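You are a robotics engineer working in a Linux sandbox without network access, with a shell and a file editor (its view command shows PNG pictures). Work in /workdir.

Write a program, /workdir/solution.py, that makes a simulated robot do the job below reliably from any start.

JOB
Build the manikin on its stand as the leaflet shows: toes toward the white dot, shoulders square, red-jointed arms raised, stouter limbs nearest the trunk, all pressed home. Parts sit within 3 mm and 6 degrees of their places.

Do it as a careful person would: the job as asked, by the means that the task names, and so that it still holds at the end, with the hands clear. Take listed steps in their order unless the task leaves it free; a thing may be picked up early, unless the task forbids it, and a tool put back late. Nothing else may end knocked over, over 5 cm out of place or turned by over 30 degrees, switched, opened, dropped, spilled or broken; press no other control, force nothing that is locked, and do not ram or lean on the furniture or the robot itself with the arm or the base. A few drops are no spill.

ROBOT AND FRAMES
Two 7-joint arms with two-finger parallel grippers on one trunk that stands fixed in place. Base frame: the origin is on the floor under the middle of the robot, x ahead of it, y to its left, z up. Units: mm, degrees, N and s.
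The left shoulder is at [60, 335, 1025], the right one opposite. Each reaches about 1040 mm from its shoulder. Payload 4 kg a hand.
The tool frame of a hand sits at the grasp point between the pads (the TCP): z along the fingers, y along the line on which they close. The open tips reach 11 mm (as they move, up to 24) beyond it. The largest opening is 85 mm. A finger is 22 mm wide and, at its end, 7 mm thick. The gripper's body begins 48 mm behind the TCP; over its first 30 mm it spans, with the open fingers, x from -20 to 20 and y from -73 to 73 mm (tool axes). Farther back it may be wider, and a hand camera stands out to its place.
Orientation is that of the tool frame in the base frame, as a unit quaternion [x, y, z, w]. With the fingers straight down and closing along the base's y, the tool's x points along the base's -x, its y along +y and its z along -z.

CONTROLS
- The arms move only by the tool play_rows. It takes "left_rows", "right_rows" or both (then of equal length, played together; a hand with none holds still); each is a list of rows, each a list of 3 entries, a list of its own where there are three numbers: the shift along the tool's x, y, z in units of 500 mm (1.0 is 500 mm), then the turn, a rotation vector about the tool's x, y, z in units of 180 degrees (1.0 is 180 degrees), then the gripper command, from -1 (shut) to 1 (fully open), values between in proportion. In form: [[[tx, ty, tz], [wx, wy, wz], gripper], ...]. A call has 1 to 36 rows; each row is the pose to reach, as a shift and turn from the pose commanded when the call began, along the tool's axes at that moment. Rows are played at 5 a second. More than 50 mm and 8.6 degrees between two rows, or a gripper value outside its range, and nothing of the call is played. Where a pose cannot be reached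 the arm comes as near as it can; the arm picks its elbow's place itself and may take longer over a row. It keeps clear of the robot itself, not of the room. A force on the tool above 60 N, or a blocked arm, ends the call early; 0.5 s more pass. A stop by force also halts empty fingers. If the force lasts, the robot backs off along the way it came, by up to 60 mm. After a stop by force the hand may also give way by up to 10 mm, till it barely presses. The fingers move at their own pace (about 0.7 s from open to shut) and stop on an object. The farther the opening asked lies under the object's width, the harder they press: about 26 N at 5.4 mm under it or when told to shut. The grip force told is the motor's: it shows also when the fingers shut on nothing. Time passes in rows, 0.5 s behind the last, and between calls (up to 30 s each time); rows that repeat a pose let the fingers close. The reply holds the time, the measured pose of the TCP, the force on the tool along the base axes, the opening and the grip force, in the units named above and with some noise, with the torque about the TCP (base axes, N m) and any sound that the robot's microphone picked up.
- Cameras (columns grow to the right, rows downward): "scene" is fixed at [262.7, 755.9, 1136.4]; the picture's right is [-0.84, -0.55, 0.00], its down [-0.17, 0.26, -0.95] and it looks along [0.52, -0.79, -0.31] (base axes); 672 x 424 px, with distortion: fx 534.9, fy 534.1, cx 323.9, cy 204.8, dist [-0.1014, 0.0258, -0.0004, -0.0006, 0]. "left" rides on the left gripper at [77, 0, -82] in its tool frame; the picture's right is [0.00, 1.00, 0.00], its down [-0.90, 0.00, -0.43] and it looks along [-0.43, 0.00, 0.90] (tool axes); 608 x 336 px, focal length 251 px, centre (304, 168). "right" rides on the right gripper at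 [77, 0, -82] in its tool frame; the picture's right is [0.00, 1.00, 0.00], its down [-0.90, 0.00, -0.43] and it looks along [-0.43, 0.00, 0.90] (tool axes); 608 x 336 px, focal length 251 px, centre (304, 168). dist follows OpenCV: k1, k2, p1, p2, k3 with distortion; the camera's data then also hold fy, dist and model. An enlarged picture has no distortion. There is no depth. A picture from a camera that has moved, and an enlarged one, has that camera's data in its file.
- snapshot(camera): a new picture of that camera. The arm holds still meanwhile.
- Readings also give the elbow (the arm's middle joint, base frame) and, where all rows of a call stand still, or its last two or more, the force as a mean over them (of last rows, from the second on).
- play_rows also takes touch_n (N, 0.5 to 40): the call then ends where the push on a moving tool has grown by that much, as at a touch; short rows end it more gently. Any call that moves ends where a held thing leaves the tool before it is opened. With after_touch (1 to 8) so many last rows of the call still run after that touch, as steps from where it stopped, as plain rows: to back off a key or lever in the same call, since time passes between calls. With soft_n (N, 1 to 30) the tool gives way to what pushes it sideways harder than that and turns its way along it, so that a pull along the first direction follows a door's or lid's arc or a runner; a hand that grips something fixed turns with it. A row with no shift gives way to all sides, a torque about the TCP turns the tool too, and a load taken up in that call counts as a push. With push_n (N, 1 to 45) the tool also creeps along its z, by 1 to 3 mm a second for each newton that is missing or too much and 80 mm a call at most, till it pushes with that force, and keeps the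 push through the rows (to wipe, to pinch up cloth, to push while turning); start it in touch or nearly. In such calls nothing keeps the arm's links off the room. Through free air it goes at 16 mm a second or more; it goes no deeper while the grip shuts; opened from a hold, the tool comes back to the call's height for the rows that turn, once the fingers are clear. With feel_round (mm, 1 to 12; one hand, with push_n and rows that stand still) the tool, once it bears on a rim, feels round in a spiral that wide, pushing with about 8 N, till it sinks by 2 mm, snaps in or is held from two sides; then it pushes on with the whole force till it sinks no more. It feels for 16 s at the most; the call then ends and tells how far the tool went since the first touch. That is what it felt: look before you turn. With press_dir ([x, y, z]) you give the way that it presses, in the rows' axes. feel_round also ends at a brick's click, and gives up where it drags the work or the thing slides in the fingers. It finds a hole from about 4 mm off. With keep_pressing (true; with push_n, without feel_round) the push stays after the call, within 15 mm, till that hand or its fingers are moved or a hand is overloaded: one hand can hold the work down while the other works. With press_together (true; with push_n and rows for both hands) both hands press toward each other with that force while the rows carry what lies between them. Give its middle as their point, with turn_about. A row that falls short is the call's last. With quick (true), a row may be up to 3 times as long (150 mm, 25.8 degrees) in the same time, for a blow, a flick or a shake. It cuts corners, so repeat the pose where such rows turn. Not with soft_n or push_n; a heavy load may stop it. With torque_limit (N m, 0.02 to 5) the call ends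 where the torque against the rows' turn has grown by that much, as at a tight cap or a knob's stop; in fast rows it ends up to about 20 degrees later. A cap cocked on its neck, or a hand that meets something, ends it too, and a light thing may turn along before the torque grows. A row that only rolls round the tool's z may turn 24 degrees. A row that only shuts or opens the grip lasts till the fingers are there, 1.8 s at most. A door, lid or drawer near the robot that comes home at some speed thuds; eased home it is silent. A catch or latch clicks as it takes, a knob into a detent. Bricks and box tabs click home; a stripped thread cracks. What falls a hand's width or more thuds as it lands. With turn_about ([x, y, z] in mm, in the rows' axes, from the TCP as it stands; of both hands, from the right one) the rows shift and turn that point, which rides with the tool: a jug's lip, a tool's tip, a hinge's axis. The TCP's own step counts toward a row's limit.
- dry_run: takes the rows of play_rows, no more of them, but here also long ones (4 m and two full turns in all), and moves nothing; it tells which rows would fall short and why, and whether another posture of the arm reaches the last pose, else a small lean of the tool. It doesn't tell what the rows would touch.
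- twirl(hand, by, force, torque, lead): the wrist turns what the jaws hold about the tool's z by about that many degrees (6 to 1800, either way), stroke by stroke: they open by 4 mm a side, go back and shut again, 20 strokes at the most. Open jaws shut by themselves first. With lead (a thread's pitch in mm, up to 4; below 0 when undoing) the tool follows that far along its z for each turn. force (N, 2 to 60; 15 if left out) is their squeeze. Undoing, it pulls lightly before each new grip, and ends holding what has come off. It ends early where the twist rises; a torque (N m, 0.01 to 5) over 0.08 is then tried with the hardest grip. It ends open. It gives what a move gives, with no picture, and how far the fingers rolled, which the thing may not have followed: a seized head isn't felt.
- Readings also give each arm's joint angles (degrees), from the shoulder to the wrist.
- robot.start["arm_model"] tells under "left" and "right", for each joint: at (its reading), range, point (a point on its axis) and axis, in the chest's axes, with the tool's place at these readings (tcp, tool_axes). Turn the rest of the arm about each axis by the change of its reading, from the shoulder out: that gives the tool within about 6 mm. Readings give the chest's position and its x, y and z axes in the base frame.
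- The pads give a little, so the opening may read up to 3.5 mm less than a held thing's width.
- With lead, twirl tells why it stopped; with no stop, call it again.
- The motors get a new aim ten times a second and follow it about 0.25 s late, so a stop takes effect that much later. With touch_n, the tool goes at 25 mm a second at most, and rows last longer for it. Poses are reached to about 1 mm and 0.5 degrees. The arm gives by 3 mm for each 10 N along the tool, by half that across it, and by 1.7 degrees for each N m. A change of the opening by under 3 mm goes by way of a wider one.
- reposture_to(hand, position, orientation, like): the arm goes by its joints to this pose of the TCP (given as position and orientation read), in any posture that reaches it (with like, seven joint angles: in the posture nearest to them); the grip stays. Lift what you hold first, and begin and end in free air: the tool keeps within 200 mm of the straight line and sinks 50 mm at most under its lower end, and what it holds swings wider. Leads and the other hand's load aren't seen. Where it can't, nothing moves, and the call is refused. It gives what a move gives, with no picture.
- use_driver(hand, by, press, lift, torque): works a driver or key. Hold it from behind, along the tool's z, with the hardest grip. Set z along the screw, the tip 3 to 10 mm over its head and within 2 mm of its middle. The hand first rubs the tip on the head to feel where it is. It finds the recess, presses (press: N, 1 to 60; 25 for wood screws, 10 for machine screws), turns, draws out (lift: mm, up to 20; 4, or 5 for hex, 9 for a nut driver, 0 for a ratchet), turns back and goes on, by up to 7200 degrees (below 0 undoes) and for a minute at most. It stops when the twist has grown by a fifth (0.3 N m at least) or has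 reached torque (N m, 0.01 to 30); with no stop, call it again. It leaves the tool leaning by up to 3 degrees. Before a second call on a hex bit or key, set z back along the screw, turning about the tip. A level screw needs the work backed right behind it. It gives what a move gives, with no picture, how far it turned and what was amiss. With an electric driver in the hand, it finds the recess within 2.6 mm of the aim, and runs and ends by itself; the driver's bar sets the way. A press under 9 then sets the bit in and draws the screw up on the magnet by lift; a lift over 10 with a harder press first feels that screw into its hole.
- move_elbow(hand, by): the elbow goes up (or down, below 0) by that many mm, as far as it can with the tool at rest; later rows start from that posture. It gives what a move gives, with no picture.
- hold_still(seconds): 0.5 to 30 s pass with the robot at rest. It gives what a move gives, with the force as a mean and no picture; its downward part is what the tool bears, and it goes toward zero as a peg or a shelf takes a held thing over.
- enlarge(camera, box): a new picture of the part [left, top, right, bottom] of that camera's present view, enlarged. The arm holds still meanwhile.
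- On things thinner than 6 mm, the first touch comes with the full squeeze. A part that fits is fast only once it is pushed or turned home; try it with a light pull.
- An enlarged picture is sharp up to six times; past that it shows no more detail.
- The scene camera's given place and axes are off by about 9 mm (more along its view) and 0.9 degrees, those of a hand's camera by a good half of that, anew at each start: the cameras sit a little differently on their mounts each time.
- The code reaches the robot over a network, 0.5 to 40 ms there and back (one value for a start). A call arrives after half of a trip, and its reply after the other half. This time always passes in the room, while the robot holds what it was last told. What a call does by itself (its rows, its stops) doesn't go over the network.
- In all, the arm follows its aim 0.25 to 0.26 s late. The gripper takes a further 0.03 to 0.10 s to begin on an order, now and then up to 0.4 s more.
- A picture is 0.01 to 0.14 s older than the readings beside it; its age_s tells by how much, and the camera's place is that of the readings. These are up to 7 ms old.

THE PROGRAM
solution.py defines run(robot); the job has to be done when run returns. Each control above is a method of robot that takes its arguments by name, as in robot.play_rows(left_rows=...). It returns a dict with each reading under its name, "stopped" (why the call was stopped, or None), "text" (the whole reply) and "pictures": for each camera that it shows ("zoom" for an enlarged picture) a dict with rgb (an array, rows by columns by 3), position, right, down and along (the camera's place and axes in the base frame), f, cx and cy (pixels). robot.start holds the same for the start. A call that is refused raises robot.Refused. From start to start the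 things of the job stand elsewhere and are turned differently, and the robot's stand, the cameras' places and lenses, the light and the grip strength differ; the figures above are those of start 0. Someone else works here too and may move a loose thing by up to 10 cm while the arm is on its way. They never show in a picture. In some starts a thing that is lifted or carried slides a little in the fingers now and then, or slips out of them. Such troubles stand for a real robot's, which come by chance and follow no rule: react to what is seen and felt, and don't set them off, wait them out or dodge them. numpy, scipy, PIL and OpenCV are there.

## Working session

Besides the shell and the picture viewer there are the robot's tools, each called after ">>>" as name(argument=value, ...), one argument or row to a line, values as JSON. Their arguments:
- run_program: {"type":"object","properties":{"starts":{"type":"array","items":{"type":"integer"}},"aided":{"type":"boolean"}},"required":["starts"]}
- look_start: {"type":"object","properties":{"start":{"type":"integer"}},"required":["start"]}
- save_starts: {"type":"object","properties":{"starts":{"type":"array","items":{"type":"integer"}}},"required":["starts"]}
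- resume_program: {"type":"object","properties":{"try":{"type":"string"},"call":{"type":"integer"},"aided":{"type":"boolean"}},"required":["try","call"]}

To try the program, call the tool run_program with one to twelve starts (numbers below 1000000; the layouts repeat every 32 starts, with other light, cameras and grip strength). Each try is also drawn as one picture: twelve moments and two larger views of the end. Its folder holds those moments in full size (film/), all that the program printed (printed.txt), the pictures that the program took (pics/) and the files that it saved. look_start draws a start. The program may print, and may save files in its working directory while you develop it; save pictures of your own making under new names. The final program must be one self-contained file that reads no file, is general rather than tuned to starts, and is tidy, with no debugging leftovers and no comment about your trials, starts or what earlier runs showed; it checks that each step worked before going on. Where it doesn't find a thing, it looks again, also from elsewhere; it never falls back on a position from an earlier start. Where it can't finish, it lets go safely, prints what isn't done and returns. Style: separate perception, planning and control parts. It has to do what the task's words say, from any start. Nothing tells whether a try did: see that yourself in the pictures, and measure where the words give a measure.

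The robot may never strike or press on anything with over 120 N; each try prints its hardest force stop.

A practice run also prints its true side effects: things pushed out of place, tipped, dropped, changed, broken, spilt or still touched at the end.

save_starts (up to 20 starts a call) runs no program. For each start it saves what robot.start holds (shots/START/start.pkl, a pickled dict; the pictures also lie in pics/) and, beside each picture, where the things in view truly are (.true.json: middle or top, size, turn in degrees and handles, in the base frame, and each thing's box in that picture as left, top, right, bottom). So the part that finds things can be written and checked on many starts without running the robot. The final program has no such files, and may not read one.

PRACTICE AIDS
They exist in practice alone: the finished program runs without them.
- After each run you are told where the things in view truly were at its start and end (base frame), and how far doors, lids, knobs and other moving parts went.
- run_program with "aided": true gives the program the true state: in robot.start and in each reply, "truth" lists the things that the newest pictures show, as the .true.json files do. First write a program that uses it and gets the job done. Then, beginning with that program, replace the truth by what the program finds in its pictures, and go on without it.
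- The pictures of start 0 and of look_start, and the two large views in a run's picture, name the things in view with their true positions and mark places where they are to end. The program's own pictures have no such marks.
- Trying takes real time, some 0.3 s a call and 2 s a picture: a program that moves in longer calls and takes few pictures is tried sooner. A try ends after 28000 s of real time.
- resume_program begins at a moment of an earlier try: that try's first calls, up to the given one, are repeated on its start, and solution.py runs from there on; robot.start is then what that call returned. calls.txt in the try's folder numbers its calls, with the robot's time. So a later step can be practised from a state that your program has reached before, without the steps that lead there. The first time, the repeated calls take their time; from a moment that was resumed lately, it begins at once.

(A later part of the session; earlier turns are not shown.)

```bash
cd /workdir; cat src/1_model.py src/2_perception.py
```

```text
"""Builds the drawing manikin on its stand, in the order of its leaflet.

Model:       the shapes of the parts and of the gripper.
Perception:  finds the parts and fits their outlines to the hand cameras' pictures.
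Planning:    chooses hand, grasp and route by reach and clearance.
Control:     moves the arms, grips, and presses parts home by feel.
Job:         ties these together and checks each step.

Lengths are in mm, angles in degrees, forces in N.  A pose is a 4 x 4 matrix.
"""
import itertools
import re
from collections import Counter
from dataclasses import dataclass, field, replace
from functools import cache, cached_property

import cv2
import numpy as np
from scipy.ndimage import gaussian_filter
from scipy.optimize import least_squares
from scipy.spatial import ConvexHull
from scipy.spatial.transform import Rotation

# ======================================================================== geometry

UP = np.array([0.0, 0.0, 1.0])


def frame(rotation=np.eye(3), origin=(0, 0, 0)):
    pose = np.eye(4)
    pose[:3, :3], pose[:3, 3] = rotation, origin
    return pose


def turn(axes, angles):
    return frame(Rotation.from_euler(axes, angles, degrees=True).as_matrix())


def shift(*offset):
    return frame(origin=np.hstack(offset))


def apply(pose, points):
    """Maps points by a pose, or by each of a stack of poses."""
    points = np.asarray(points, float)
    if points.ndim == 1:
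        return pose[..., :3, :3] @ points + pose[..., :3, 3]
    return points @ np.swapaxes(pose[..., :3, :3], -1, -2) + pose[..., None, :3, 3]


def inverse(pose):
    return np.linalg.inv(pose)


def pose_of(step):
    """The pose(s) for a shift and a rotation vector, six numbers each."""
    step = np.asarray(step, float)
    pose = np.zeros(step.shape[:-1] + (4, 4))
    pose[..., :3, :3] = Rotation.from_rotvec(step[..., 3:], degrees=True).as_matrix()
    pose[..., :3, 3], pose[..., 3, 3] = step[..., :3], 1
    return pose


def step_of(pose):
    return np.r_[pose[:3, 3], Rotation.from_matrix(pose[:3, :3]).as_rotvec(degrees=True)]


def unit(vector):
    return vector / np.linalg.norm(vector, axis=-1, keepdims=True)


def angle_between(a, b):
    return np.degrees(np.arccos(np.clip((unit(a) * unit(b)).sum(-1), -1, 1)))


def bearing(vector):
    return np.degrees(np.arctan2(vector[..., 1], vector[..., 0]))


def wrapped(angle, period=360):
    return (angle + period / 2) % period - period / 2


def levelled(pose):
    return shift(pose[:3, 3]) @ turn("z", bearing(pose[:3, 0]))


def leaning(heading, lean):
    """Tool orientation with level jaws and the camera on top, leaning forward from straight down."""
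    return turn("ZY", [heading, -lean]) @ np.diag([1.0, -1, -1, 1])


# =========================================================================== model

USUAL_TABLE_HEIGHT, TABLE_EDGE = 740.0, 560.0
STAND_HEIGHT, STAND_RADIUS, MAT_HEIGHT = 18.0, 55.0, 9.0
CAMERA_MOUNT = shift(77, 0, -82) @ turn("xyz", [-25.5, 0, 90])


class Piece:
    """A convex solid of one material."""

    def __init__(self, material, points):
        self.material, self.points = material, np.asarray(points, float)
        self.faces = np.unique(ConvexHull(self.points).equations.round(5), axis=0)
        self.centre = (self.points.min(0) + self.points.max(0)) / 2
        self.radius = np.linalg.norm(self.points - self.centre, axis=1).max()

    @cached_property
    def skin(self):
        """Points all over the surface, about 1.5 mm apart on a small piece."""
        spacing = max(1.5, self.radius / 14)
        corners = self.points[ConvexHull(self.points).simplices]
        shares = np.array([(a, b, 8 - a - b) for a in range(9) for b in range(9 - a)]) / 8
        points = (shares @ corners).reshape(-1, 3)
        return points[np.unique((points / spacing).round(), axis=0, return_index=True)[1]]

    def crossing(self, origin, ends):
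        """Where the rays from origin (at 0) through the ends (at 1) enter and leave the solid."""
        gap = -(self.faces[:, :3] @ origin + self.faces[:, 3])
        rate = (ends - origin) @ self.faces[:, :3].T
        at = gap / np.where(abs(rate) < 1e-9, 1e-9, rate)
        return np.where(rate < 0, at, -np.inf).max(1), np.where(rate >= 0, at, np.inf).min(1)


def lathe(material, profile, squash=1.0, at=(0, 0), sides=24):
    """A turned piece from (height, radius) pairs, squashed front to back."""
    angles = np.arange(sides) * 2 * np.pi / sides
    ring = np.c_[np.cos(angles), squash * np.sin(angles)]
    return Piece(material, np.concatenate([np.c_[at + r * ring, np.full(sides, z)] for z, r in profile]))


def ball(material, radius, centre, top=None):
    heights = np.linspace(0, top or centre + 0.8 * radius, 7)
    return lathe(material, [(z, np.sqrt(radius ** 2 - (z - centre) ** 2)) for z in heights])


def pin(base, length=8, at=(0, 0)):
    return lathe("steel", [(base, 2), (base + length - 1.6, 2), (base + length, 1.1)], at=at, sides=12)


def sole():
    points = []
    for z, bevel in ((0, 0), (8.4, 0), (9.2, 0.8)):
        for half, end, corner, way in ((6.6, 8.2, 3.4, 1), (7.3, -22.8, 6.0, -1)):
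            for side, angle in itertools.product((1, -1), np.linspace(0, np.pi / 2, 5)):
                points.append([side * (half - corner + (corner - bevel) * np.cos(angle)),
                               end + way * ((corner - bevel) * np.sin(angle) - corner), z])
    return Piece("wood", points)


def block(low, high):
    return Piece("black", list(itertools.product(*zip(low, high))))


class Kind:
    """A sort of part.  Its frame lies at the socket, z up along the pin, the front toward -y.

    period is the turn about z after which it looks the same, 0 for a round part."""

    def __init__(self, name, period, *pieces):
        self.name, self.period, self.pieces = name, period, pieces
        self.points = np.concatenate([piece.points for piece in pieces])
        self.solid = np.concatenate([piece.points for piece in pieces if piece.material != "steel"])
        self.centre = (self.solid.min(0) + self.solid.max(0)) / 2
        self.height = self.solid[:, 2].max()
        self.radius = np.linalg.norm(self.points - self.centre, axis=1).max()
        self.turn_per_mm = np.degrees(1 / np.hypot(*self.solid[:, :2].T).max()) if period else 0.0
        self.pins = [np.r_[piece.centre[:2], piece.points[:, 2].min()] for piece in pieces if piece.material == "steel"]

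    @cached_property
    def skin(self):
        return np.concatenate([piece.skin for piece in self.pieces])

    @cached_property
    def core(self):
        """A hundred points spread just under the surface of the wood."""
        skin = np.concatenate([piece.skin for piece in self.pieces if piece.material != "steel"])
        return self.centre + 0.9 * (np.random.default_rng(0).permutation(skin)[:100] - self.centre)

    @cached_property
    def rests(self):
        """The orientations in which it lies still on a level surface, upright first."""
        masses = [ConvexHull(piece.points).volume * (4 if piece.material == "steel" else 1) for piece in self.pieces]
        weight = np.average([piece.centre for piece in self.pieces], 0, masses)
        rests = [np.eye(4)]
        for axis in "xy" if self.period == 360 else "x":
            heights = np.array([-apply(turn(axis, a), self.points - weight)[:, 2].min() for a in range(360)])
            for angle in range(20, 341 if self.period == 360 else 181):
                around = np.roll(heights, 20 - angle)[:41] - heights[angle]
                sideways = axis == "x" or abs(wrapped(angle - 90, 180)) < 10
                if sideways and around.argmin() == 20 and min(around[:20].max(), around[21:].max()) > 0.1:
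                    rests.append(turn(axis, angle))
        return rests

    def set_down(self, orientation, spot):
        """Its pose when it rests in that orientation with its middle above the spot."""
        middle = apply(orientation, self.centre)
        return shift(spot - np.r_[middle[:2], apply(orientation, self.points)[:, 2].min()]) @ orientation


def alike(kind):
    """The turns that leave a part looking the same."""
    return np.array([turn("z", angle) for angle in range(0, 360, kind.period or 10)])


STAND = Kind("stand", 360,
             lathe("brown", [(-12.1, 55), (-4.6, 54.9), (-2.3, 52.9), (0, 50)], at=(0, -6), sides=48),
             lathe("white", [(0.4, 6), (0.85, 6)], at=(0, -45)), pin(0, at=(12.5, 0)), pin(0, at=(-12.5, 0)))
FOOT = Kind("foot", 360, sole(), lathe("wood", [(9.2, 5.9), (13, 5.2)]), pin(13))
SHIN = Kind("shin", 0, ball("dark", 5.4, 4.1),
            lathe("wood", [(7, 4.9), (16, 6.07), (24, 6.83), (31, 7.2), (38, 6.8), (44, 5.5)]), pin(44))
THIGH = Kind("thigh", 0, ball("dark", 6.8, 5.1),
             lathe("wood", [(8, 5.95), (17, 7.85), (25, 9.14), (33, 9.79), (40, 9.45), (46, 8)]), pin(46, 15))
HIP = Kind("hip block", 180,
           lathe("wood", [(0, 21.57), (6, 21.86), (12, 21.09), (17, 19.92), (20, 17.04), (22, 14.05)], 0.6), pin(22))
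WAIST = Kind("waist ball", 0, ball("dark", 11.33, 7.1, 14), pin(14))
CHEST = Kind("chest", 180,
             lathe("wood", [(0, 14.9), (10, 18), (20, 20.3), (29, 21.7), (36, 19), (39, 4)], 0.62), pin(39),
             *[piece for x in (26.5, -26.5) for piece in (
                 lathe("wood", [(20.8, 2.7), (25, 7.5), (30.8, 7.5), (34, 5.5)], at=(x, 0)), pin(34, at=(x, 0)))])
HEAD = Kind("head", 0, ball("dark", 5.97, 4.6),
            lathe("wood", [(8.6, 5.6), (13.2, 9.07), (21.4, 11.47), (27.4, 11.43), (34, 8.13), (36.4, 3.5)]))
UPPER_ARM = Kind("upper arm", 0, ball("red", 6.25, 4.5),
                 lathe("wood", [(8, 5.67), (14, 6.89), (20, 7.18), (26, 6.73), (32, 5.95), (37, 5.14)]), pin(37))
FOREARM = Kind("forearm", 0, ball("red", 5.3, 3.86),
               lathe("wood", [(7, 4.89), (13, 5.67), (19, 5.54), (25, 4.96), (31, 4.16)]), pin(31))
HAND = Kind("hand", 180, ball("red", 5.09, 3.75),
            lathe("wood", [(9.2, 4.5), (15.2, 6.74), (23, 5.9), (27, 2.14)], 0.63))
PEG = Kind("peg", 0, lathe("black", [(0, 2), (7, 2)], sides=8))

# The leaflet's steps: the part, the height of its seat above the stand, and the seats' places across the figure.
LEAFLET = [(FOOT, 0, (12.5, -12.5)), (SHIN, 13, (12.5, -12.5)), (THIGH, 57, (12.5, -12.5)), (HIP, 103, (0,)),
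           (WAIST, 125, (0,)), (CHEST, 139, (0,)), (HEAD, 178, (0,)), (UPPER_ARM, 173, (26.5, -26.5)),
           (FOREARM, 210, (26.5, -26.5)), (HAND, 241, (26.5, -26.5))]
PARTS = [kind for kind, _, _ in LEAFLET]

# Where on each part the pads should bear: front to back, and height.
GRIP_POINTS = {FOOT: [(-1, 7.6), (-6, 9)], SHIN: [(0, 31)], THIGH: [(0, 34)], HIP: [(0, 12)], WAIST: [(0, 7.4)],
               CHEST: [(0, 28)], HEAD: [(0, 24.4)], UPPER_ARM: [(0, 19.5)], FOREARM: [(0, 15)], HAND: [(0, 16)]}


@dataclass(eq=False)
class Body:
    kind: Kind
    pose: np.ndarray

    @property
    def centre(self):
        return apply(self.pose, self.kind.centre)

    @property
    def points(self):
        return apply(self.pose, self.kind.points)

    @property
    def upright(self):
        return angle_between(self.pose[:3, 2], UP) < 8


def joined(bodies):
    """Several bodies as one, in the frame of the first."""
    pose = bodies[0].pose
    pieces = [Piece(piece.material, apply(inverse(pose) @ body.pose, piece.points)) for body in bodies for piece in body.kind.pieces]
    return Body(Kind(bodies[0].kind.name, 360, *pieces), pose)


class Figure:
    """The stand, and the parts on it by their places (across the figure, height)."""

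    def __init__(self, stand):
        self.stand, self.parts = stand, {}

    @property
    def bodies(self):
        return [self.stand, *self.parts.values()]

    def move(self, change):
        for body in self.bodies:
            body.pose = change @ body.pose

    def pins_at(self, place):
        """The pins that hold the part at this place, each with the body that it belongs to."""
        planned = apply(self.stand.pose, (place[0], 0, place[1]))
        pins = [(apply(body.pose, base), body) for body in self.bodies for base in body.kind.pins]
        return [(base, body) for base, body in pins if abs(base[2] - planned[2]) < 4 and np.linalg.norm(base - planned) < 17]

    def bearers(self, place):
        return [body for _, body in self.pins_at(place)]

    def seat(self, place):
        """Where a part belongs: square to the stand, on the pins that bear it."""
        return frame(self.stand.pose[:3, :3], np.mean([base for base, _ in self.pins_at(place)], 0))

    def put(self, place, kind, twist=0.0, gap=0.0):
        """Notes a part at its place, turned that far from square and standing that proud; what is above rides on it."""
        self.parts[place] = Body(kind, self.seat(place) @ shift(gap * UP) @ turn("z", twist))
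        for other in sorted(self.parts, key=lambda other: other[1]):
            if other[1] > place[1] and self.bearers(other):
                self.parts[other].pose = frame(self.parts[other].pose[:3, :3], self.seat(other)[:3, 3])

    def twist(self, part):
        """How far a part is turned from square."""
        period = part.kind.period
        return wrapped(bearing(part.pose[:3, 0]) - bearing(self.stand.pose[:3, 0]), period) if period else 0.0

    def open_steps(self):
        """The leaflet's steps that aren't done, each as the kind of part and its empty places."""
        steps = [(kind, [(x, height) for x in across if (x, height) not in self.parts]) for kind, height, across in LEAFLET]
        return [(kind, places) for kind, places in steps if places]


@dataclass
class Ground:
    """What parts rest on: the table's height, the stand, and the mats with their pegs."""
    table: float
    stand: Body
    mats: list = field(default_factory=list)
    pegs: list = field(default_factory=list)

    def lay_mats(self, mats):
        """Notes the mats as they lie now.  The pegs go with a mat that has been moved."""
        for old, new in itertools.product(self.mats, mats):
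            yaw = wrapped(bearing(new.pose[:3, 0]) - bearing(old.pose[:3, 0]), 90)
            change = shift(new.centre) @ turn("z", yaw) @ shift(-old.centre)
            if 6 < abs(apply(change, old.points) - old.points).max() < 200:
                for peg in self.pegs:
                    if (peg.centre[1] > 0) == (old.centre[1] > 0):
                        peg.pose = change @ peg.pose
        self.mats = mats

    def on_peg(self, body):
        return body.upright and any(np.linalg.norm((body.pose - peg.pose)[:3, 3]) < 3 for peg in self.pegs)

    def level(self, points, margin=0.0):
        """The height of the ground under these points, with the raised things grown by the margin."""
        level = np.full(np.shape(points)[:-1], self.table)
        for mat in self.mats:
            on = (abs(apply(inverse(mat.pose), points)[..., :2]) < mat.kind.points[:, :2].max(0) + margin).all(-1)
            level = np.where(on, self.table + MAT_HEIGHT, level)
        on = np.linalg.norm((points - self.stand.centre)[..., :2], axis=-1) < STAND_RADIUS + margin
        return np.where(on, self.table + STAND_HEIGHT, level)


def fingertip(opening):
    """How far the fingers reach beyond the TCP."""
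    return np.sqrt(57.5 ** 2 - (opening / 2 - 5.5) ** 2) - 33


def gripper_boxes(opening):
    """The gripper, its camera and the wrist as boxes (low corner, high corner) in the tool frame."""
    half, tip = opening / 2, fingertip(opening)
    finger = [((-11, half, tip - 37.5), (11, half + 7, tip)),
              ((-7, half, tip - 12), (7, half + 11.5, tip - 6)),
              ((-7, half, tip - 38), (7, half + 13.5, tip - 11)),
              ((-19.5, half, tip - 50), (19.5, half + 32, tip - 36))]
    mirrored = [((x0, -y1, z0), (x1, -y0, z1)) for (x0, y0, z0), (x1, y1, z1) in finger]
    span = min(half + 47, 73)
    body = [((-20, -span, -78), (20, span, tip - 50)), ((-38, -45, -170), (38, 45, -78)), ((-54, -22, -120), (-38, 22, -78))]
    wrist = [((-48, -48, -200), (48, 48, -170)), ((-70, -70, -350), (70, 70, -200))]
    return np.array(finger + mirrored + body + wrist + [((38, -22, -125), (102, 22, -70))])


def pad(side):
    """A finger's end, with its rounded corners, in the frame of the fully open tool."""
    tip, arc = fingertip(85) - 0.8, np.linspace(0, np.pi / 2, 5)
    rim = [(8 + 3 * np.cos(angle), tip - 3 + 3 * np.sin(angle)) for angle in arc] + [(11, tip - 37)]
    return Piece("black", [(way * x, side * y, z) for x, z in rim for way in (1, -1) for y in (42.6, 49.6)])


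def swept(boxes, length):
    """The room that the boxes pass through as the tool backs off that far."""
    return boxes - [[0, 0, length], [0, 0, 0]]


def fingers(pose, opening):
    """The fingers as a body, for what they hide in a picture."""
    return Body(Kind("fingers", 360, *[block(*box) for box in gripper_boxes(opening)[:9]]), pose)


# ====================================================================== perception

WOOD_WARMTH = 0.25


@dataclass
class Mount:
    """How a hand's camera truly sits: a step in its own axes, its arm's offset in the base frame, and where it has the TCP."""
    step: np.ndarray = field(default_factory=lambda: np.zeros(6))
    offset: np.ndarray = field(default_factory=lambda: np.zeros(3))
    tcp: np.ndarray = field(default_factory=lambda: inverse(CAMERA_MOUNT)[:3, 3])

    def camera(self, told):
        return shift(self.offset) @ told @ pose_of(self.step)


class View:
    """One picture with its camera."""

    def __init__(self, picture, mount):
        axes = np.array([picture["right"], picture["down"], picture["along"]], float).T
        self.told = frame(Rotation.from_matrix(axes).as_matrix(), picture["position"])
        self.mount, self.focal = mount, picture["f"]
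        self.middle = np.array([picture["cx"], picture["cy"]]) - 0.5
        self.rgb = cv2.GaussianBlur(picture["rgb"].astype(np.float32), (0, 0), 0.8)
        self.size = np.array(self.rgb.shape[1::-1])
        red, green, blue = np.log(self.rgb + 8).transpose(2, 0, 1)
        self.warmth, self.yellowness = red - blue, 2 * green - red - blue
        self.tones = np.dstack([self.warmth, self.yellowness, (red + green + blue) / 6])

    @property
    def pose(self):
        return self.mount.camera(self.told)

    def project(self, points, pose=None):
        seen = apply(inverse(self.pose if pose is None else pose), points)
        return self.middle + self.focal * seen[..., :2] / np.maximum(seen[..., 2:], 1)

    def ray(self, pixel):
        pixel = np.asarray(pixel, float)
        return np.append((pixel - self.middle) / self.focal, np.ones(pixel.shape[:-1] + (1,)), -1) @ self.pose[:3, :3].T

    def on_level(self, pixel, height):
        eye, ray = self.pose[:3, 3], self.ray(pixel)
        return eye + ray * (height - eye[2]) / np.minimum(ray[..., 2:], -1e-6)

    def scale(self, point):
        """Pixels for each mm at that point."""
        return self.focal / max(apply(inverse(self.pose), point)[2], 1)

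    def shows(self, pixels, border=3):
        return ((pixels >= border) & (pixels <= self.size - 1 - border)).all(-1)

    def silhouette(self, bodies, materials=None):
        mask = np.zeros(self.warmth.shape, np.uint8)
        for body in bodies:
            for piece in body.kind.pieces:
                if materials is None or piece.material in materials:
                    pixels = np.clip(self.project(apply(body.pose, piece.points)), -4000, 4000)
                    cv2.fillConvexPoly(mask, cv2.convexHull((pixels * 8).astype(np.int32)), 1, shift=3)
        return mask > 0

    def edge_maps(self, slack):
        """For each of eight directions, how strong an edge lies within slack pixels."""
        tones = cv2.GaussianBlur(self.tones, (0, 0), 0.8)
        across, down = (cv2.Sobel(tones, -1, dx, 1 - dx) / 8 for dx in (1, 0))
        xx, xy, yy = (across * across).sum(2), (across * down).sum(2), (down * down).sum(2)
        strength = np.clip(np.sqrt(xx + yy) / 0.06 - 0.25, 0, 1)
        direction = np.arctan2(2 * xy, xx - yy)
        disc = cv2.getStructuringElement(cv2.MORPH_ELLIPSE, (2 * slack + 1,) * 2)
        return np.array([cv2.GaussianBlur(cv2.dilate(strength * np.maximum(np.cos(direction - angle), 0) ** 2, disc),
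                                          (0, 0), 0.6 * slack) for angle in np.arange(8) * np.pi / 4])

    def edges(self, pixels, normals, reach):
        """The colour edges next to these pixels along their normals: how far off, and whether there is one."""
        steps = np.arange(-reach - 2, reach + 2.01, 0.5)
        at = (pixels[:, None] + steps[:, None] * normals[:, None]).astype(np.float32)
        tones, rgb = (np.linalg.norm(np.gradient(cv2.remap(image, at, None, cv2.INTER_LINEAR,
                                                           borderMode=cv2.BORDER_REPLICATE), axis=1), axis=2) * 2
                      for image in (self.tones, self.rgb))
        peaks = (tones >= np.roll(tones, 1, 1)) & (tones >= np.roll(tones, -1, 1)) & (abs(steps) <= reach)
        merit = np.sqrt(tones) * peaks * np.exp(-0.5 * (steps / reach) ** 2)
        best = merit.argmax(1)
        rows = np.arange(len(best))
        weight = rgb ** 3 * (abs(steps - steps[best, None]) <= 2) + 1e-9
        return (weight * steps).sum(1) / weight.sum(1), (merit[rows, best] > 0) & (tones[rows, best] > 0.035)


@dataclass
class Outline:
    """Points of a body, in its own frame, that lie on its visible outline in a view."""
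    view: View
    points: np.ndarray
    normals: np.ndarray
    piece: np.ndarray

    def only(self, keep):
        return Outline(self.view, self.points[keep], self.normals[keep], self.piece[keep])


def trace(body, view, others=(), spacing=4.0):
    """The outline of a body's pieces, without what is hidden or lies against the same material."""
    points, normals, owners = [], [], []
    for index, piece in enumerate(body.kind.pieces):
        pixels = view.project(apply(body.pose, piece.points))
        ring = cv2.convexHull(pixels.astype(np.float32), returnPoints=False)[:, 0]
        ring = np.r_[ring, ring[0]]
        sides = np.diff(pixels[ring], axis=0)
        along = np.r_[0, np.cumsum(np.linalg.norm(sides, axis=1))]
        at = np.linspace(0, along[-1], int(np.clip(along[-1] / spacing, 8, 200)) + 1)[1:] - 1e-3
        points.append(np.column_stack([np.interp(at, along, column) for column in piece.points[ring].T]))
        normals.append(unit(sides[np.searchsorted(along, at) - 1] @ [[0, -1], [1, 0]]))
        owners.append(np.full(len(at), index))
    outline = Outline(view, *map(np.concatenate, (points, normals, owners)))
    outline = outline.only(view.shows(view.project(apply(body.pose, outline.points))))

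    camera = view.pose
    beside = apply(body.pose, outline.points) + outline.normals @ camera[:3, :2].T * 1.5 / view.scale(body.centre)
    materials = np.array([piece.material for piece in body.kind.pieces])[outline.piece]
    keep = np.ones(len(beside), bool)
    for other in (body, *others):
        eye, ends = apply(inverse(other.pose), camera[:3, 3]), apply(inverse(other.pose), beside)
        for index, piece in enumerate(other.kind.pieces):
            near = keep & (np.linalg.norm(np.cross(unit(ends - eye), piece.centre - eye), axis=1) < piece.radius)
            if other is body:
                near &= outline.piece != index
            if near.any():
                enters, leaves = piece.crossing(eye, ends[near])
                keep[near] = (enters >= leaves) | ((enters > 0.9995) & (materials[near] != piece.material))
    return outline.only(keep)


def search(outlines, place, spread):
    """The step, within about three spreads, whose pose place(step) lays the outlines best on edges."""
    random = np.random.default_rng(0)
    steps = np.vstack([np.zeros(6), random.normal(size=(2500, 6)) * spread * 1.3])
    for slack, scatter in ((6, 0.25), (3, 0.1), (2, 0)):
        poses, merit = place(steps), -0.008 * ((steps / spread) ** 2).sum(1)
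        for outline in outlines:
            few = outline.only(slice(None, None, len(outline.points) // 90 + 1))
            pixels = np.clip(outline.view.project(apply(poses, few.points)).round(), 0, outline.view.size - 1).astype(int)
            direction = (bearing(few.normals) / 22.5).round().astype(int) % 8
            merit += outline.view.edge_maps(slack)[direction, pixels[..., 1], pixels[..., 0]].mean(1)
        best = steps[np.argsort(-merit)[:30]]
        steps = np.vstack([best, np.repeat(best, 40, 0) + random.normal(size=(1200, 6)) * spread * scatter])
    return best[0]


@dataclass
class Fit:
    """A fitted body, and for each view which points of its outline lie on an edge."""
    body: Body
    hits: list

    @property
    def length(self):
        return sum(map(len, self.hits))

    @property
    def support(self):
        """The share of the outline that lies on edges."""
        return np.concatenate(self.hits).mean() if self.hits else 0.0

    @property
    def merit(self):
        """The support, marked down where only a scrap of the outline is in view."""
        return self.support * min(self.length / 40, 1)

    @property
    def good(self):
        return self.support > 0.62


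def fit(body, views, spread, others=(), about=None, wide=True):
    """Lays a body's outline on the edges in the views.

    spread says how far it may shift and turn along the axes of the pose about (the base's, at its centre)."""
    spread = np.maximum(spread, 1e-3)
    about = shift(body.centre) if about is None else about

    def place(step):
        return about @ pose_of(step) @ inverse(about) @ body.pose

    def outlines_at(step):
        outlines = [trace(Body(body.kind, place(step)), view, others) for view in views]
        return [outline for outline in outlines if len(outline.points) >= 12]

    def match(step, reach):
        for outline in outlines_at(step):
            pixels = outline.view.project(apply(place(step), outline.points))
            off, found = outline.view.edges(pixels, outline.normals, reach)
            yield outline, pixels + off[:, None] * outline.normals, found, off

    def misses(step, matches):
        pose = place(step)
        return np.concatenate([((outline.view.project(apply(pose, outline.points)) - edge) * outline.normals).sum(1)[found]
                               for outline, edge, found, _ in matches] + [np.zeros(0)])

    step = search(outlines_at(np.zeros(6)), place, spread) if wide else np.zeros(6)
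    for reach in (5, 4, 3, 2.5):
        matches = list(match(step, reach))
        for _ in range(3):
            miss = misses(step, matches)
            slopes = np.column_stack([(misses(step + nudge, matches) - miss) * 100 for nudge in np.eye(6) * 0.01])
            weighted = slopes.T * 0.25 / (1 + (miss / (0.4 * reach)) ** 2)
            step = step - np.linalg.solve(weighted @ slopes + np.diag(spread ** -2.0), weighted @ miss + step / spread ** 2)
    return Fit(Body(body.kind, place(step)), [found & (abs(off) < 2) for _, _, found, off in match(step, 3)])


def register(view, body, others):
    """Shifts a view's camera so that it shows a body where that is known to be; gives whether the body was seen."""
    found = fit(body, [view], [1.5, 1.5, 1.5, 0, 0, 0], others)
    if found.good:
        view.told = shift(body.centre - found.body.centre) @ view.told
    return found.good
```

```bash
cd /workdir; cat src/3_finding.py; for d in runs/035_* runs/034_* runs/040_* runs/038_*; do rm -rf $d/pics $d/fit*.pkl $d/state*.pkl $d/fit*.jpg; done; du -sh runs
```

```text
def plan_view(view, image, height, xs, ys):
    """An image of the view, laid flat on a level plane over the grid xs, ys."""
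    grid = np.dstack(np.meshgrid(xs, ys, [height], indexing="ij"))
    return cv2.remap(image, view.project(grid).astype(np.float32), None, cv2.INTER_LINEAR, borderMode=cv2.BORDER_REPLICATE)


def spot_stand(view, table):
    """Roughly where the middle of the stand's top is: the most disc-like patch of brown on the table."""
    xs, ys = np.arange(520, 960, 3.0), np.arange(-420, 420, 3.0)
    brown = plan_view(view, np.clip(view.warmth - view.yellowness, 0, 1), table + STAND_HEIGHT / 2, xs, ys)
    radius = np.hypot(*np.mgrid[-27:28, -27:28]) * 3
    disc, ring = radius < STAND_RADIUS - 6, (radius > STAND_RADIUS + 10) & (radius < 81)
    match = cv2.filter2D(brown, -1, disc / disc.sum() - ring / ring.sum())
    row, column = np.unravel_index(match.argmax(), match.shape)
    return np.array([xs[row], ys[column], table + STAND_HEIGHT]) if match.max() > 0.2 else None


def find_stand(view, middle, others=()):
    """Fits the stand near that middle: first its rim, then the white dot and the pins."""
    disc = Body(Kind("disc", 0, STAND.pieces[0]), shift(middle + (0, 6, 0)))
    disc = fit(disc, [view], [5, 5, 6, 0, 0, 0], others).body
    poses = [disc.pose @ shift(0, -6, 0) @ turn("z", yaw) @ shift(0, 6, 0) for yaw in range(0, 360, 3)]
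    circle = np.c_[np.cos(np.arange(12) * np.pi / 6), np.sin(np.arange(12) * np.pi / 6), np.zeros(12)]
    inner, outer = (cv2.remap(np.log(view.rgb[..., 2] + 8), view.project(apply(np.array(poses), STAND.pieces[1].centre + r * circle))
                              .astype(np.float32), None, cv2.INTER_LINEAR, borderMode=cv2.BORDER_REPLICATE) for r in (3, 10))
    stand = Body(STAND, poses[np.argmax(inner.mean(1) - outer.mean(1))])
    return fit(stand, [view], [2, 2, 2, 0.5, 0.5, 3], others)


def find_tcp(pictures):
    """Where the TCP lies in a hand camera's frame, by its pictures of the fully open fingers; None if they don't tell."""
    views = [View(picture, Mount()) for picture in pictures]
    for view in views:
        view.told = CAMERA_MOUNT
    knuckles = Body(Kind("knuckles", 360, *[block(*box) for box in gripper_boxes(85)[[3, 7, 8]]]), np.eye(4))
    found = fit(Body(Kind("pads", 360, pad(1), pad(-1)), np.eye(4)), views, [4, 4, 4, 0, 0, 0], [knuckles])
    return apply(inverse(CAMERA_MOUNT), found.body.pose[:3, 3]) if found.good else None


def calibrate(sightings, mounts):
    """Sets the mounts so that all sightings (view, fitted stand) agree, and gives the stand."""
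    seen = [inverse(view.pose) @ stand.pose for view, stand in sightings]
    level = levelled(sightings[0][1].pose)

    def misses(x):
        mounts[0].step, mounts[1].step, mounts[1].offset = x[:6], x[6:12], x[12:15]
        stand = level @ pose_of([*x[15:18], 0, 0, x[18]])
        out = [x[:15] / ([4] * 3 + [0.4] * 3 + [4] * 3 + [0.4] * 3 + [1] * 3)]
        for (view, _), relative in zip(sightings, seen):
            found = view.pose @ relative
            miss, ray = found[:3, 3] - stand[:3, 3], unit(stand[:3, 3] - view.pose[:3, 3])
            out += [np.cross(ray, miss) / 0.15, [ray @ miss / 1.0], step_of(inverse(stand) @ found)[3:] / (0.6, 0.6, 0.25)]
        return np.concatenate(out)

    start = np.r_[mounts[0].step, mounts[1].step, mounts[1].offset, np.zeros(4)]
    x = least_squares(misses, least_squares(misses, start).x, loss="soft_l1", f_scale=1.5).x
    return Body(STAND, level @ pose_of([*x[15:18], 0, 0, x[18]])), np.sqrt(np.mean(misses(x) ** 2))


def find_mats(view, table):
    """The blue mats that lie wholly in the view."""
    xs, ys = np.arange(540, 960, 2.0), np.arange(-560, 560, 2.0)
    warmth = plan_view(view, view.warmth, table + MAT_HEIGHT, xs, ys)
    blue = cv2.morphologyEx((warmth < np.median(warmth) - 0.27).astype(np.uint8), cv2.MORPH_OPEN, np.ones((5, 5), np.uint8))
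    for contour in cv2.findContours(blue, cv2.RETR_EXTERNAL, cv2.CHAIN_APPROX_SIMPLE)[0]:
        (row, column), (length, width), angle = cv2.minAreaRect(contour[..., ::-1].copy())
        pose = shift(xs[0] + 2 * row, ys[0] + 2 * column, table) @ turn("z", angle)
        mat = Body(Kind("mat", 180, block((-length, -width, 0), (length, width, MAT_HEIGHT))), pose)
        if min(length, width) > 40 and view.shows(view.project(apply(pose, mat.kind.points))).all():
            yield mat


@dataclass
class Patch:
    """A patch of wood colour in a view: its pixels, their middle, and about where that lies."""
    rows: np.ndarray
    columns: np.ndarray
    pixel: np.ndarray
    spot: np.ndarray
    whole: bool


def wood_in(view, ground, known):
    """Where a view shows wood that the known bodies don't explain, and where it shows those bodies."""
    scale = view.scale(view.on_level(view.size / 2, ground.table))
    window = np.ones((int(50 * scale) | 1,) * 2, np.uint8)
    red = view.rgb[..., 0].copy()
    backdrop, shade = (cv2.morphologyEx(cv2.medianBlur(image, 5), cv2.MORPH_OPEN, window) for image in (view.warmth, red))
    glaring = red > np.clip(shade + 60, 220, 245)
    wood = glaring | (view.warmth - backdrop > 0.22 + 0.35 * np.clip(-backdrop, 0, 1))
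    brush = np.ones((3, 3), np.uint8)
    stand, parts = (cv2.dilate(view.silhouette(bodies).astype(np.uint8), brush, iterations=int(scale) + 1) > 0
                    for bodies in ([ground.stand], [body for body in known if body is not ground.stand]))
    if (stand & ~parts).any():
        warmth, yellowness, _ = np.median(view.tones[stand & ~parts], 0)
        wood[stand] = ((abs(view.yellowness - yellowness) > 0.1) & (view.warmth > 0.5 * warmth))[stand]
    return cv2.morphologyEx((wood & ~parts).astype(np.uint8), cv2.MORPH_OPEN, brush), parts


def patches(view, ground, known):
    """The patches of wood colour, of a part's size, that the known bodies don't explain."""
    count, labels, boxes, middles = cv2.connectedComponentsWithStats(wood_in(view, ground, known)[0])
    for label in range(1, count):
        left, top, width, height, area = boxes[label]
        spot = view.on_level(middles[label], ground.table + 15)
        if 45 < area / view.scale(spot) ** 2 < 4000:
            rows, columns = np.nonzero(labels == label)
            if np.percentile(view.warmth[rows, columns], 85) > WOOD_WARMTH:
                whole = view.shows(np.array([[left, top], [left + width, top + height]]), 2).all()
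                yield Patch(rows, columns, middles[label], spot, whole)


def overlap(body, view, patch):
    """How well a body's silhouette covers a patch, and its pose slid along the ground to where it does so best."""
    corner = np.array([patch.columns.min(), patch.rows.min()]) - 40
    drawn = np.zeros((np.ptp(patch.rows) + 80, np.ptp(patch.columns) + 80), np.uint8)
    for piece in body.kind.pieces[::-1]:
        hull = cv2.convexHull(((view.project(apply(body.pose, piece.points)) - corner) * 8).astype(np.int32))
        cv2.fillConvexPoly(drawn, hull, 1 if piece.material == "steel" else 2, shift=3)
    moments = cv2.moments((drawn == 2).astype(np.uint8))
    middle = np.array([moments["m10"], moments["m01"]]) / max(moments["m00"], 1)
    move = (patch.pixel - corner - middle).round().astype(int)
    covered = np.roll(drawn, move[::-1], (0, 1))[patch.rows - corner[1], patch.columns - corner[0]]
    slide = view.on_level(patch.pixel, body.centre[2]) - view.on_level(middle + corner, body.centre[2])
    return (covered == 2).sum() / (moments["m00"] + (covered == 0).sum()), shift(slide) @ body.pose


def find_standing(view, patch, kinds, ground, others):
    """The part of these kinds that, standing on a mat, explains a patch best; None where none does."""
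    guesses = []
    for kind in kinds:
        rise = kind.centre[2] * UP
        spot = view.on_level(patch.pixel, ground.table + MAT_HEIGHT + rise[2]) - rise
        tried = [(*overlap(Body(kind, kind.set_down(turn("z", heading), spot)), view, patch), kind)
                 for heading in range(0, max(kind.period, 1), 15)]
        guesses += sorted(tried, key=lambda guess: -guess[0])[:1 + (kind is FOOT)]
    guesses.sort(key=lambda guess: -guess[0])
    results = [(1.5, None)]
    for share, pose, kind in guesses[:5]:
        if share > max(0.5, guesses[0][0] - 0.1):
            found = fit(Body(kind, pose), [view], [1, 1, 0.3, 0, 0, 6 * (kind.period > 0)], others)
            if found.good:
                results.append((found.support + overlap(found.body, view, patch)[0], found.body))
    return max(results, key=lambda result: result[0])[1]


class Hull:
    """The room about a spot that unexplained wood may fill, as several views have it."""
    CELL = 1.5

    def __init__(self, views, spot, ground, known):
        self.cells = np.moveaxis(np.mgrid[-51:52:self.CELL, -51:52:self.CELL, -3:70:self.CELL], 0, -1) + (*spot[:2], ground.table)
        votes = []
        for view in views:
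            wood, hidden = wood_in(view, ground, known)
            vote = np.pad(np.where(wood, view.warmth > WOOD_WARMTH, -1) * ~hidden, 1)
            pixels = np.clip(view.project(self.cells).round().astype(int) + 1, 0, view.size + 1)
            votes.append(vote[pixels[..., 1], pixels[..., 0]])
        agreed = np.maximum(np.sum(votes, 0), 0) / np.maximum(np.abs(votes).sum(0), 0.6 * len(views))
        over_table = (self.cells[..., 2] > ground.level(self.cells, -2)) & (self.cells[..., 0] > TABLE_EDGE + 3)
        self.filled = gaussian_filter(agreed ** 2 * over_table, 0.8, mode="constant")

    def holds(self, points):
        """How surely wood lies at these points."""
        index = ((points - self.cells[0, 0, 0]) / self.CELL).round().astype(int)
        return self.filled[tuple(np.moveaxis(np.clip(index, 0, np.array(self.filled.shape) - 1), -1, 0))]

    def filling(self, kind, poses):
        """How surely wood lies all through a part, at each of these poses."""
        return self.holds(apply(poses, kind.core)).mean(-1)

    def best_pose(self, kind):
        """The pose in which a part fills the hull best."""
        random = np.random.default_rng(0)
        chance = gaussian_filter(self.filled, 2).ravel() ** 4 + 1e-12
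        steps = np.c_[random.choice(self.cells.reshape(-1, 3), 20000, p=chance / chance.sum()),
                      Rotation.from_quat(random.normal(size=(20000, 4))).as_rotvec(degrees=True)]
        for scatter in (2, 1.4, 1, 0.6, 0.3, 0):
            best = steps[np.argsort(-self.filling(kind, pose_of(steps) @ shift(-kind.centre)))[:60]]
            steps = np.vstack([best, np.repeat(best, 50, 0) + random.normal(size=(3000, 6)) * scatter * (1, 1, 1, 6, 6, 6)])
        return pose_of(best[0]) @ shift(-kind.centre)

    def resting_poses(self, kind, spot):
        """For each way in which a part rests, its best pose near that spot on the ground, and its best pose end for end."""
        shifts = np.array([shift(x, y, 0) for x, y in itertools.product(np.arange(-6, 6.1, 1.5), repeat=2)])
        for rest in kind.rests:
            poses = np.array([shifts @ kind.set_down(turn("z", heading) @ rest, spot) for heading in range(0, 360, 10)])
            filling = self.filling(kind, poses)
            best = filling.max(1).argmax()
            for heading in (best, best - 18)[:1 if rest is kind.rests[0] and kind.period < 360 else 2]:
                yield poses[heading, filling[heading].argmax()]

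    def likely(self, kind, poses):
        """Those of the poses that fill the hull well, as bodies."""
        poses = np.array(list(poses))
        filling = self.filling(kind, poses)
        return [Body(kind, poses[index]) for index in np.argsort(-filling)[:8] if filling[index] > max(0.35, 0.65 * filling.max())]


def quarter_turns(kind):
    """The quarter and half turns about a part's middle that each give it another look."""
    turns = {}
    for rotation in Rotation.create_group("O").as_matrix().round():
        across = {0: 0 * UP, 180: abs(rotation[:, 0]), 360: rotation[:, 0]}[kind.period]
        turns[(*rotation[:, 2], *across)] = shift(kind.centre) @ frame(rotation) @ shift(-kind.centre)
    return np.array(list(turns.values()))


def tumble(body, views, others):
    """Fits a body that is free to shift and turn every way, over again while it gains."""
    best = Fit(body, [])
    for _ in range(4):
        about = best.body.pose @ shift(body.kind.centre)
        found = fit(best.body, views, [1.2, 1.2, 1.5, 5, 5, 8 * (body.kind.period > 0)], others, about)
        if found.support < best.support + 0.02:
            break
        best = found
    return best


def settled(body, ground):
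    """The body in the nearest pose in which it lies still on level ground."""
    up = body.pose[2, :3]
    ups = np.concatenate([(rest @ alike(body.kind))[:, 2, :3] for rest in body.kind.rests])
    nearest = ups[np.argmax(ups @ up)]
    tip = pose_of(np.r_[0, 0, 0, np.cross(nearest, up) / np.sinc(angle_between(nearest, up) / 180) * 180 / np.pi])
    return Body(body.kind, body.kind.set_down(frame(body.pose[:3, :3]) @ tip, np.r_[body.centre[:2], ground.level(body.centre)]))


def is_borne(body, ground, others):
    """Whether a body can lie where it is: not in the ground, and on it or against something."""
    gap = (body.points[:, 2] - ground.level(body.points, -2)).min()
    return gap > -2.5 and (gap < 3 or any(np.linalg.norm(other.centre - body.centre) < other.kind.radius + body.kind.radius
                                          for other in others + ground.pegs))


def find_fallen(views, spot, kinds, ground, others):
    """The part of these kinds that the views show near a spot, however it lies; None where they show none."""
    def lying(body):
        found = fit(body, views, [1.2, 1.2, 0.3, 0, 0, 5], others)
        return found.support + 0.03, found.body

    hull, results = Hull(views, spot, ground, others), [(0.72, None)]
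    for kind in kinds:
        guess = Body(kind, hull.best_pose(kind))
        below = np.r_[guess.centre[:2], ground.level(guess.centre)]
        tried = [lying(body) for body in hull.likely(kind, hull.resting_poses(kind, below))]
        if all(support < 0.95 for support, _ in tried):
            for body in hull.likely(kind, guess.pose @ quarter_turns(kind)):
                free = tumble(body, views, others)
                tried += [(free.support, free.body), lying(settled(free.body, ground))]
        results += [(support, body) for support, body in tried if is_borne(body, ground, others)]
    return max(results, key=lambda result: result[0])[1]


914M	runs
```

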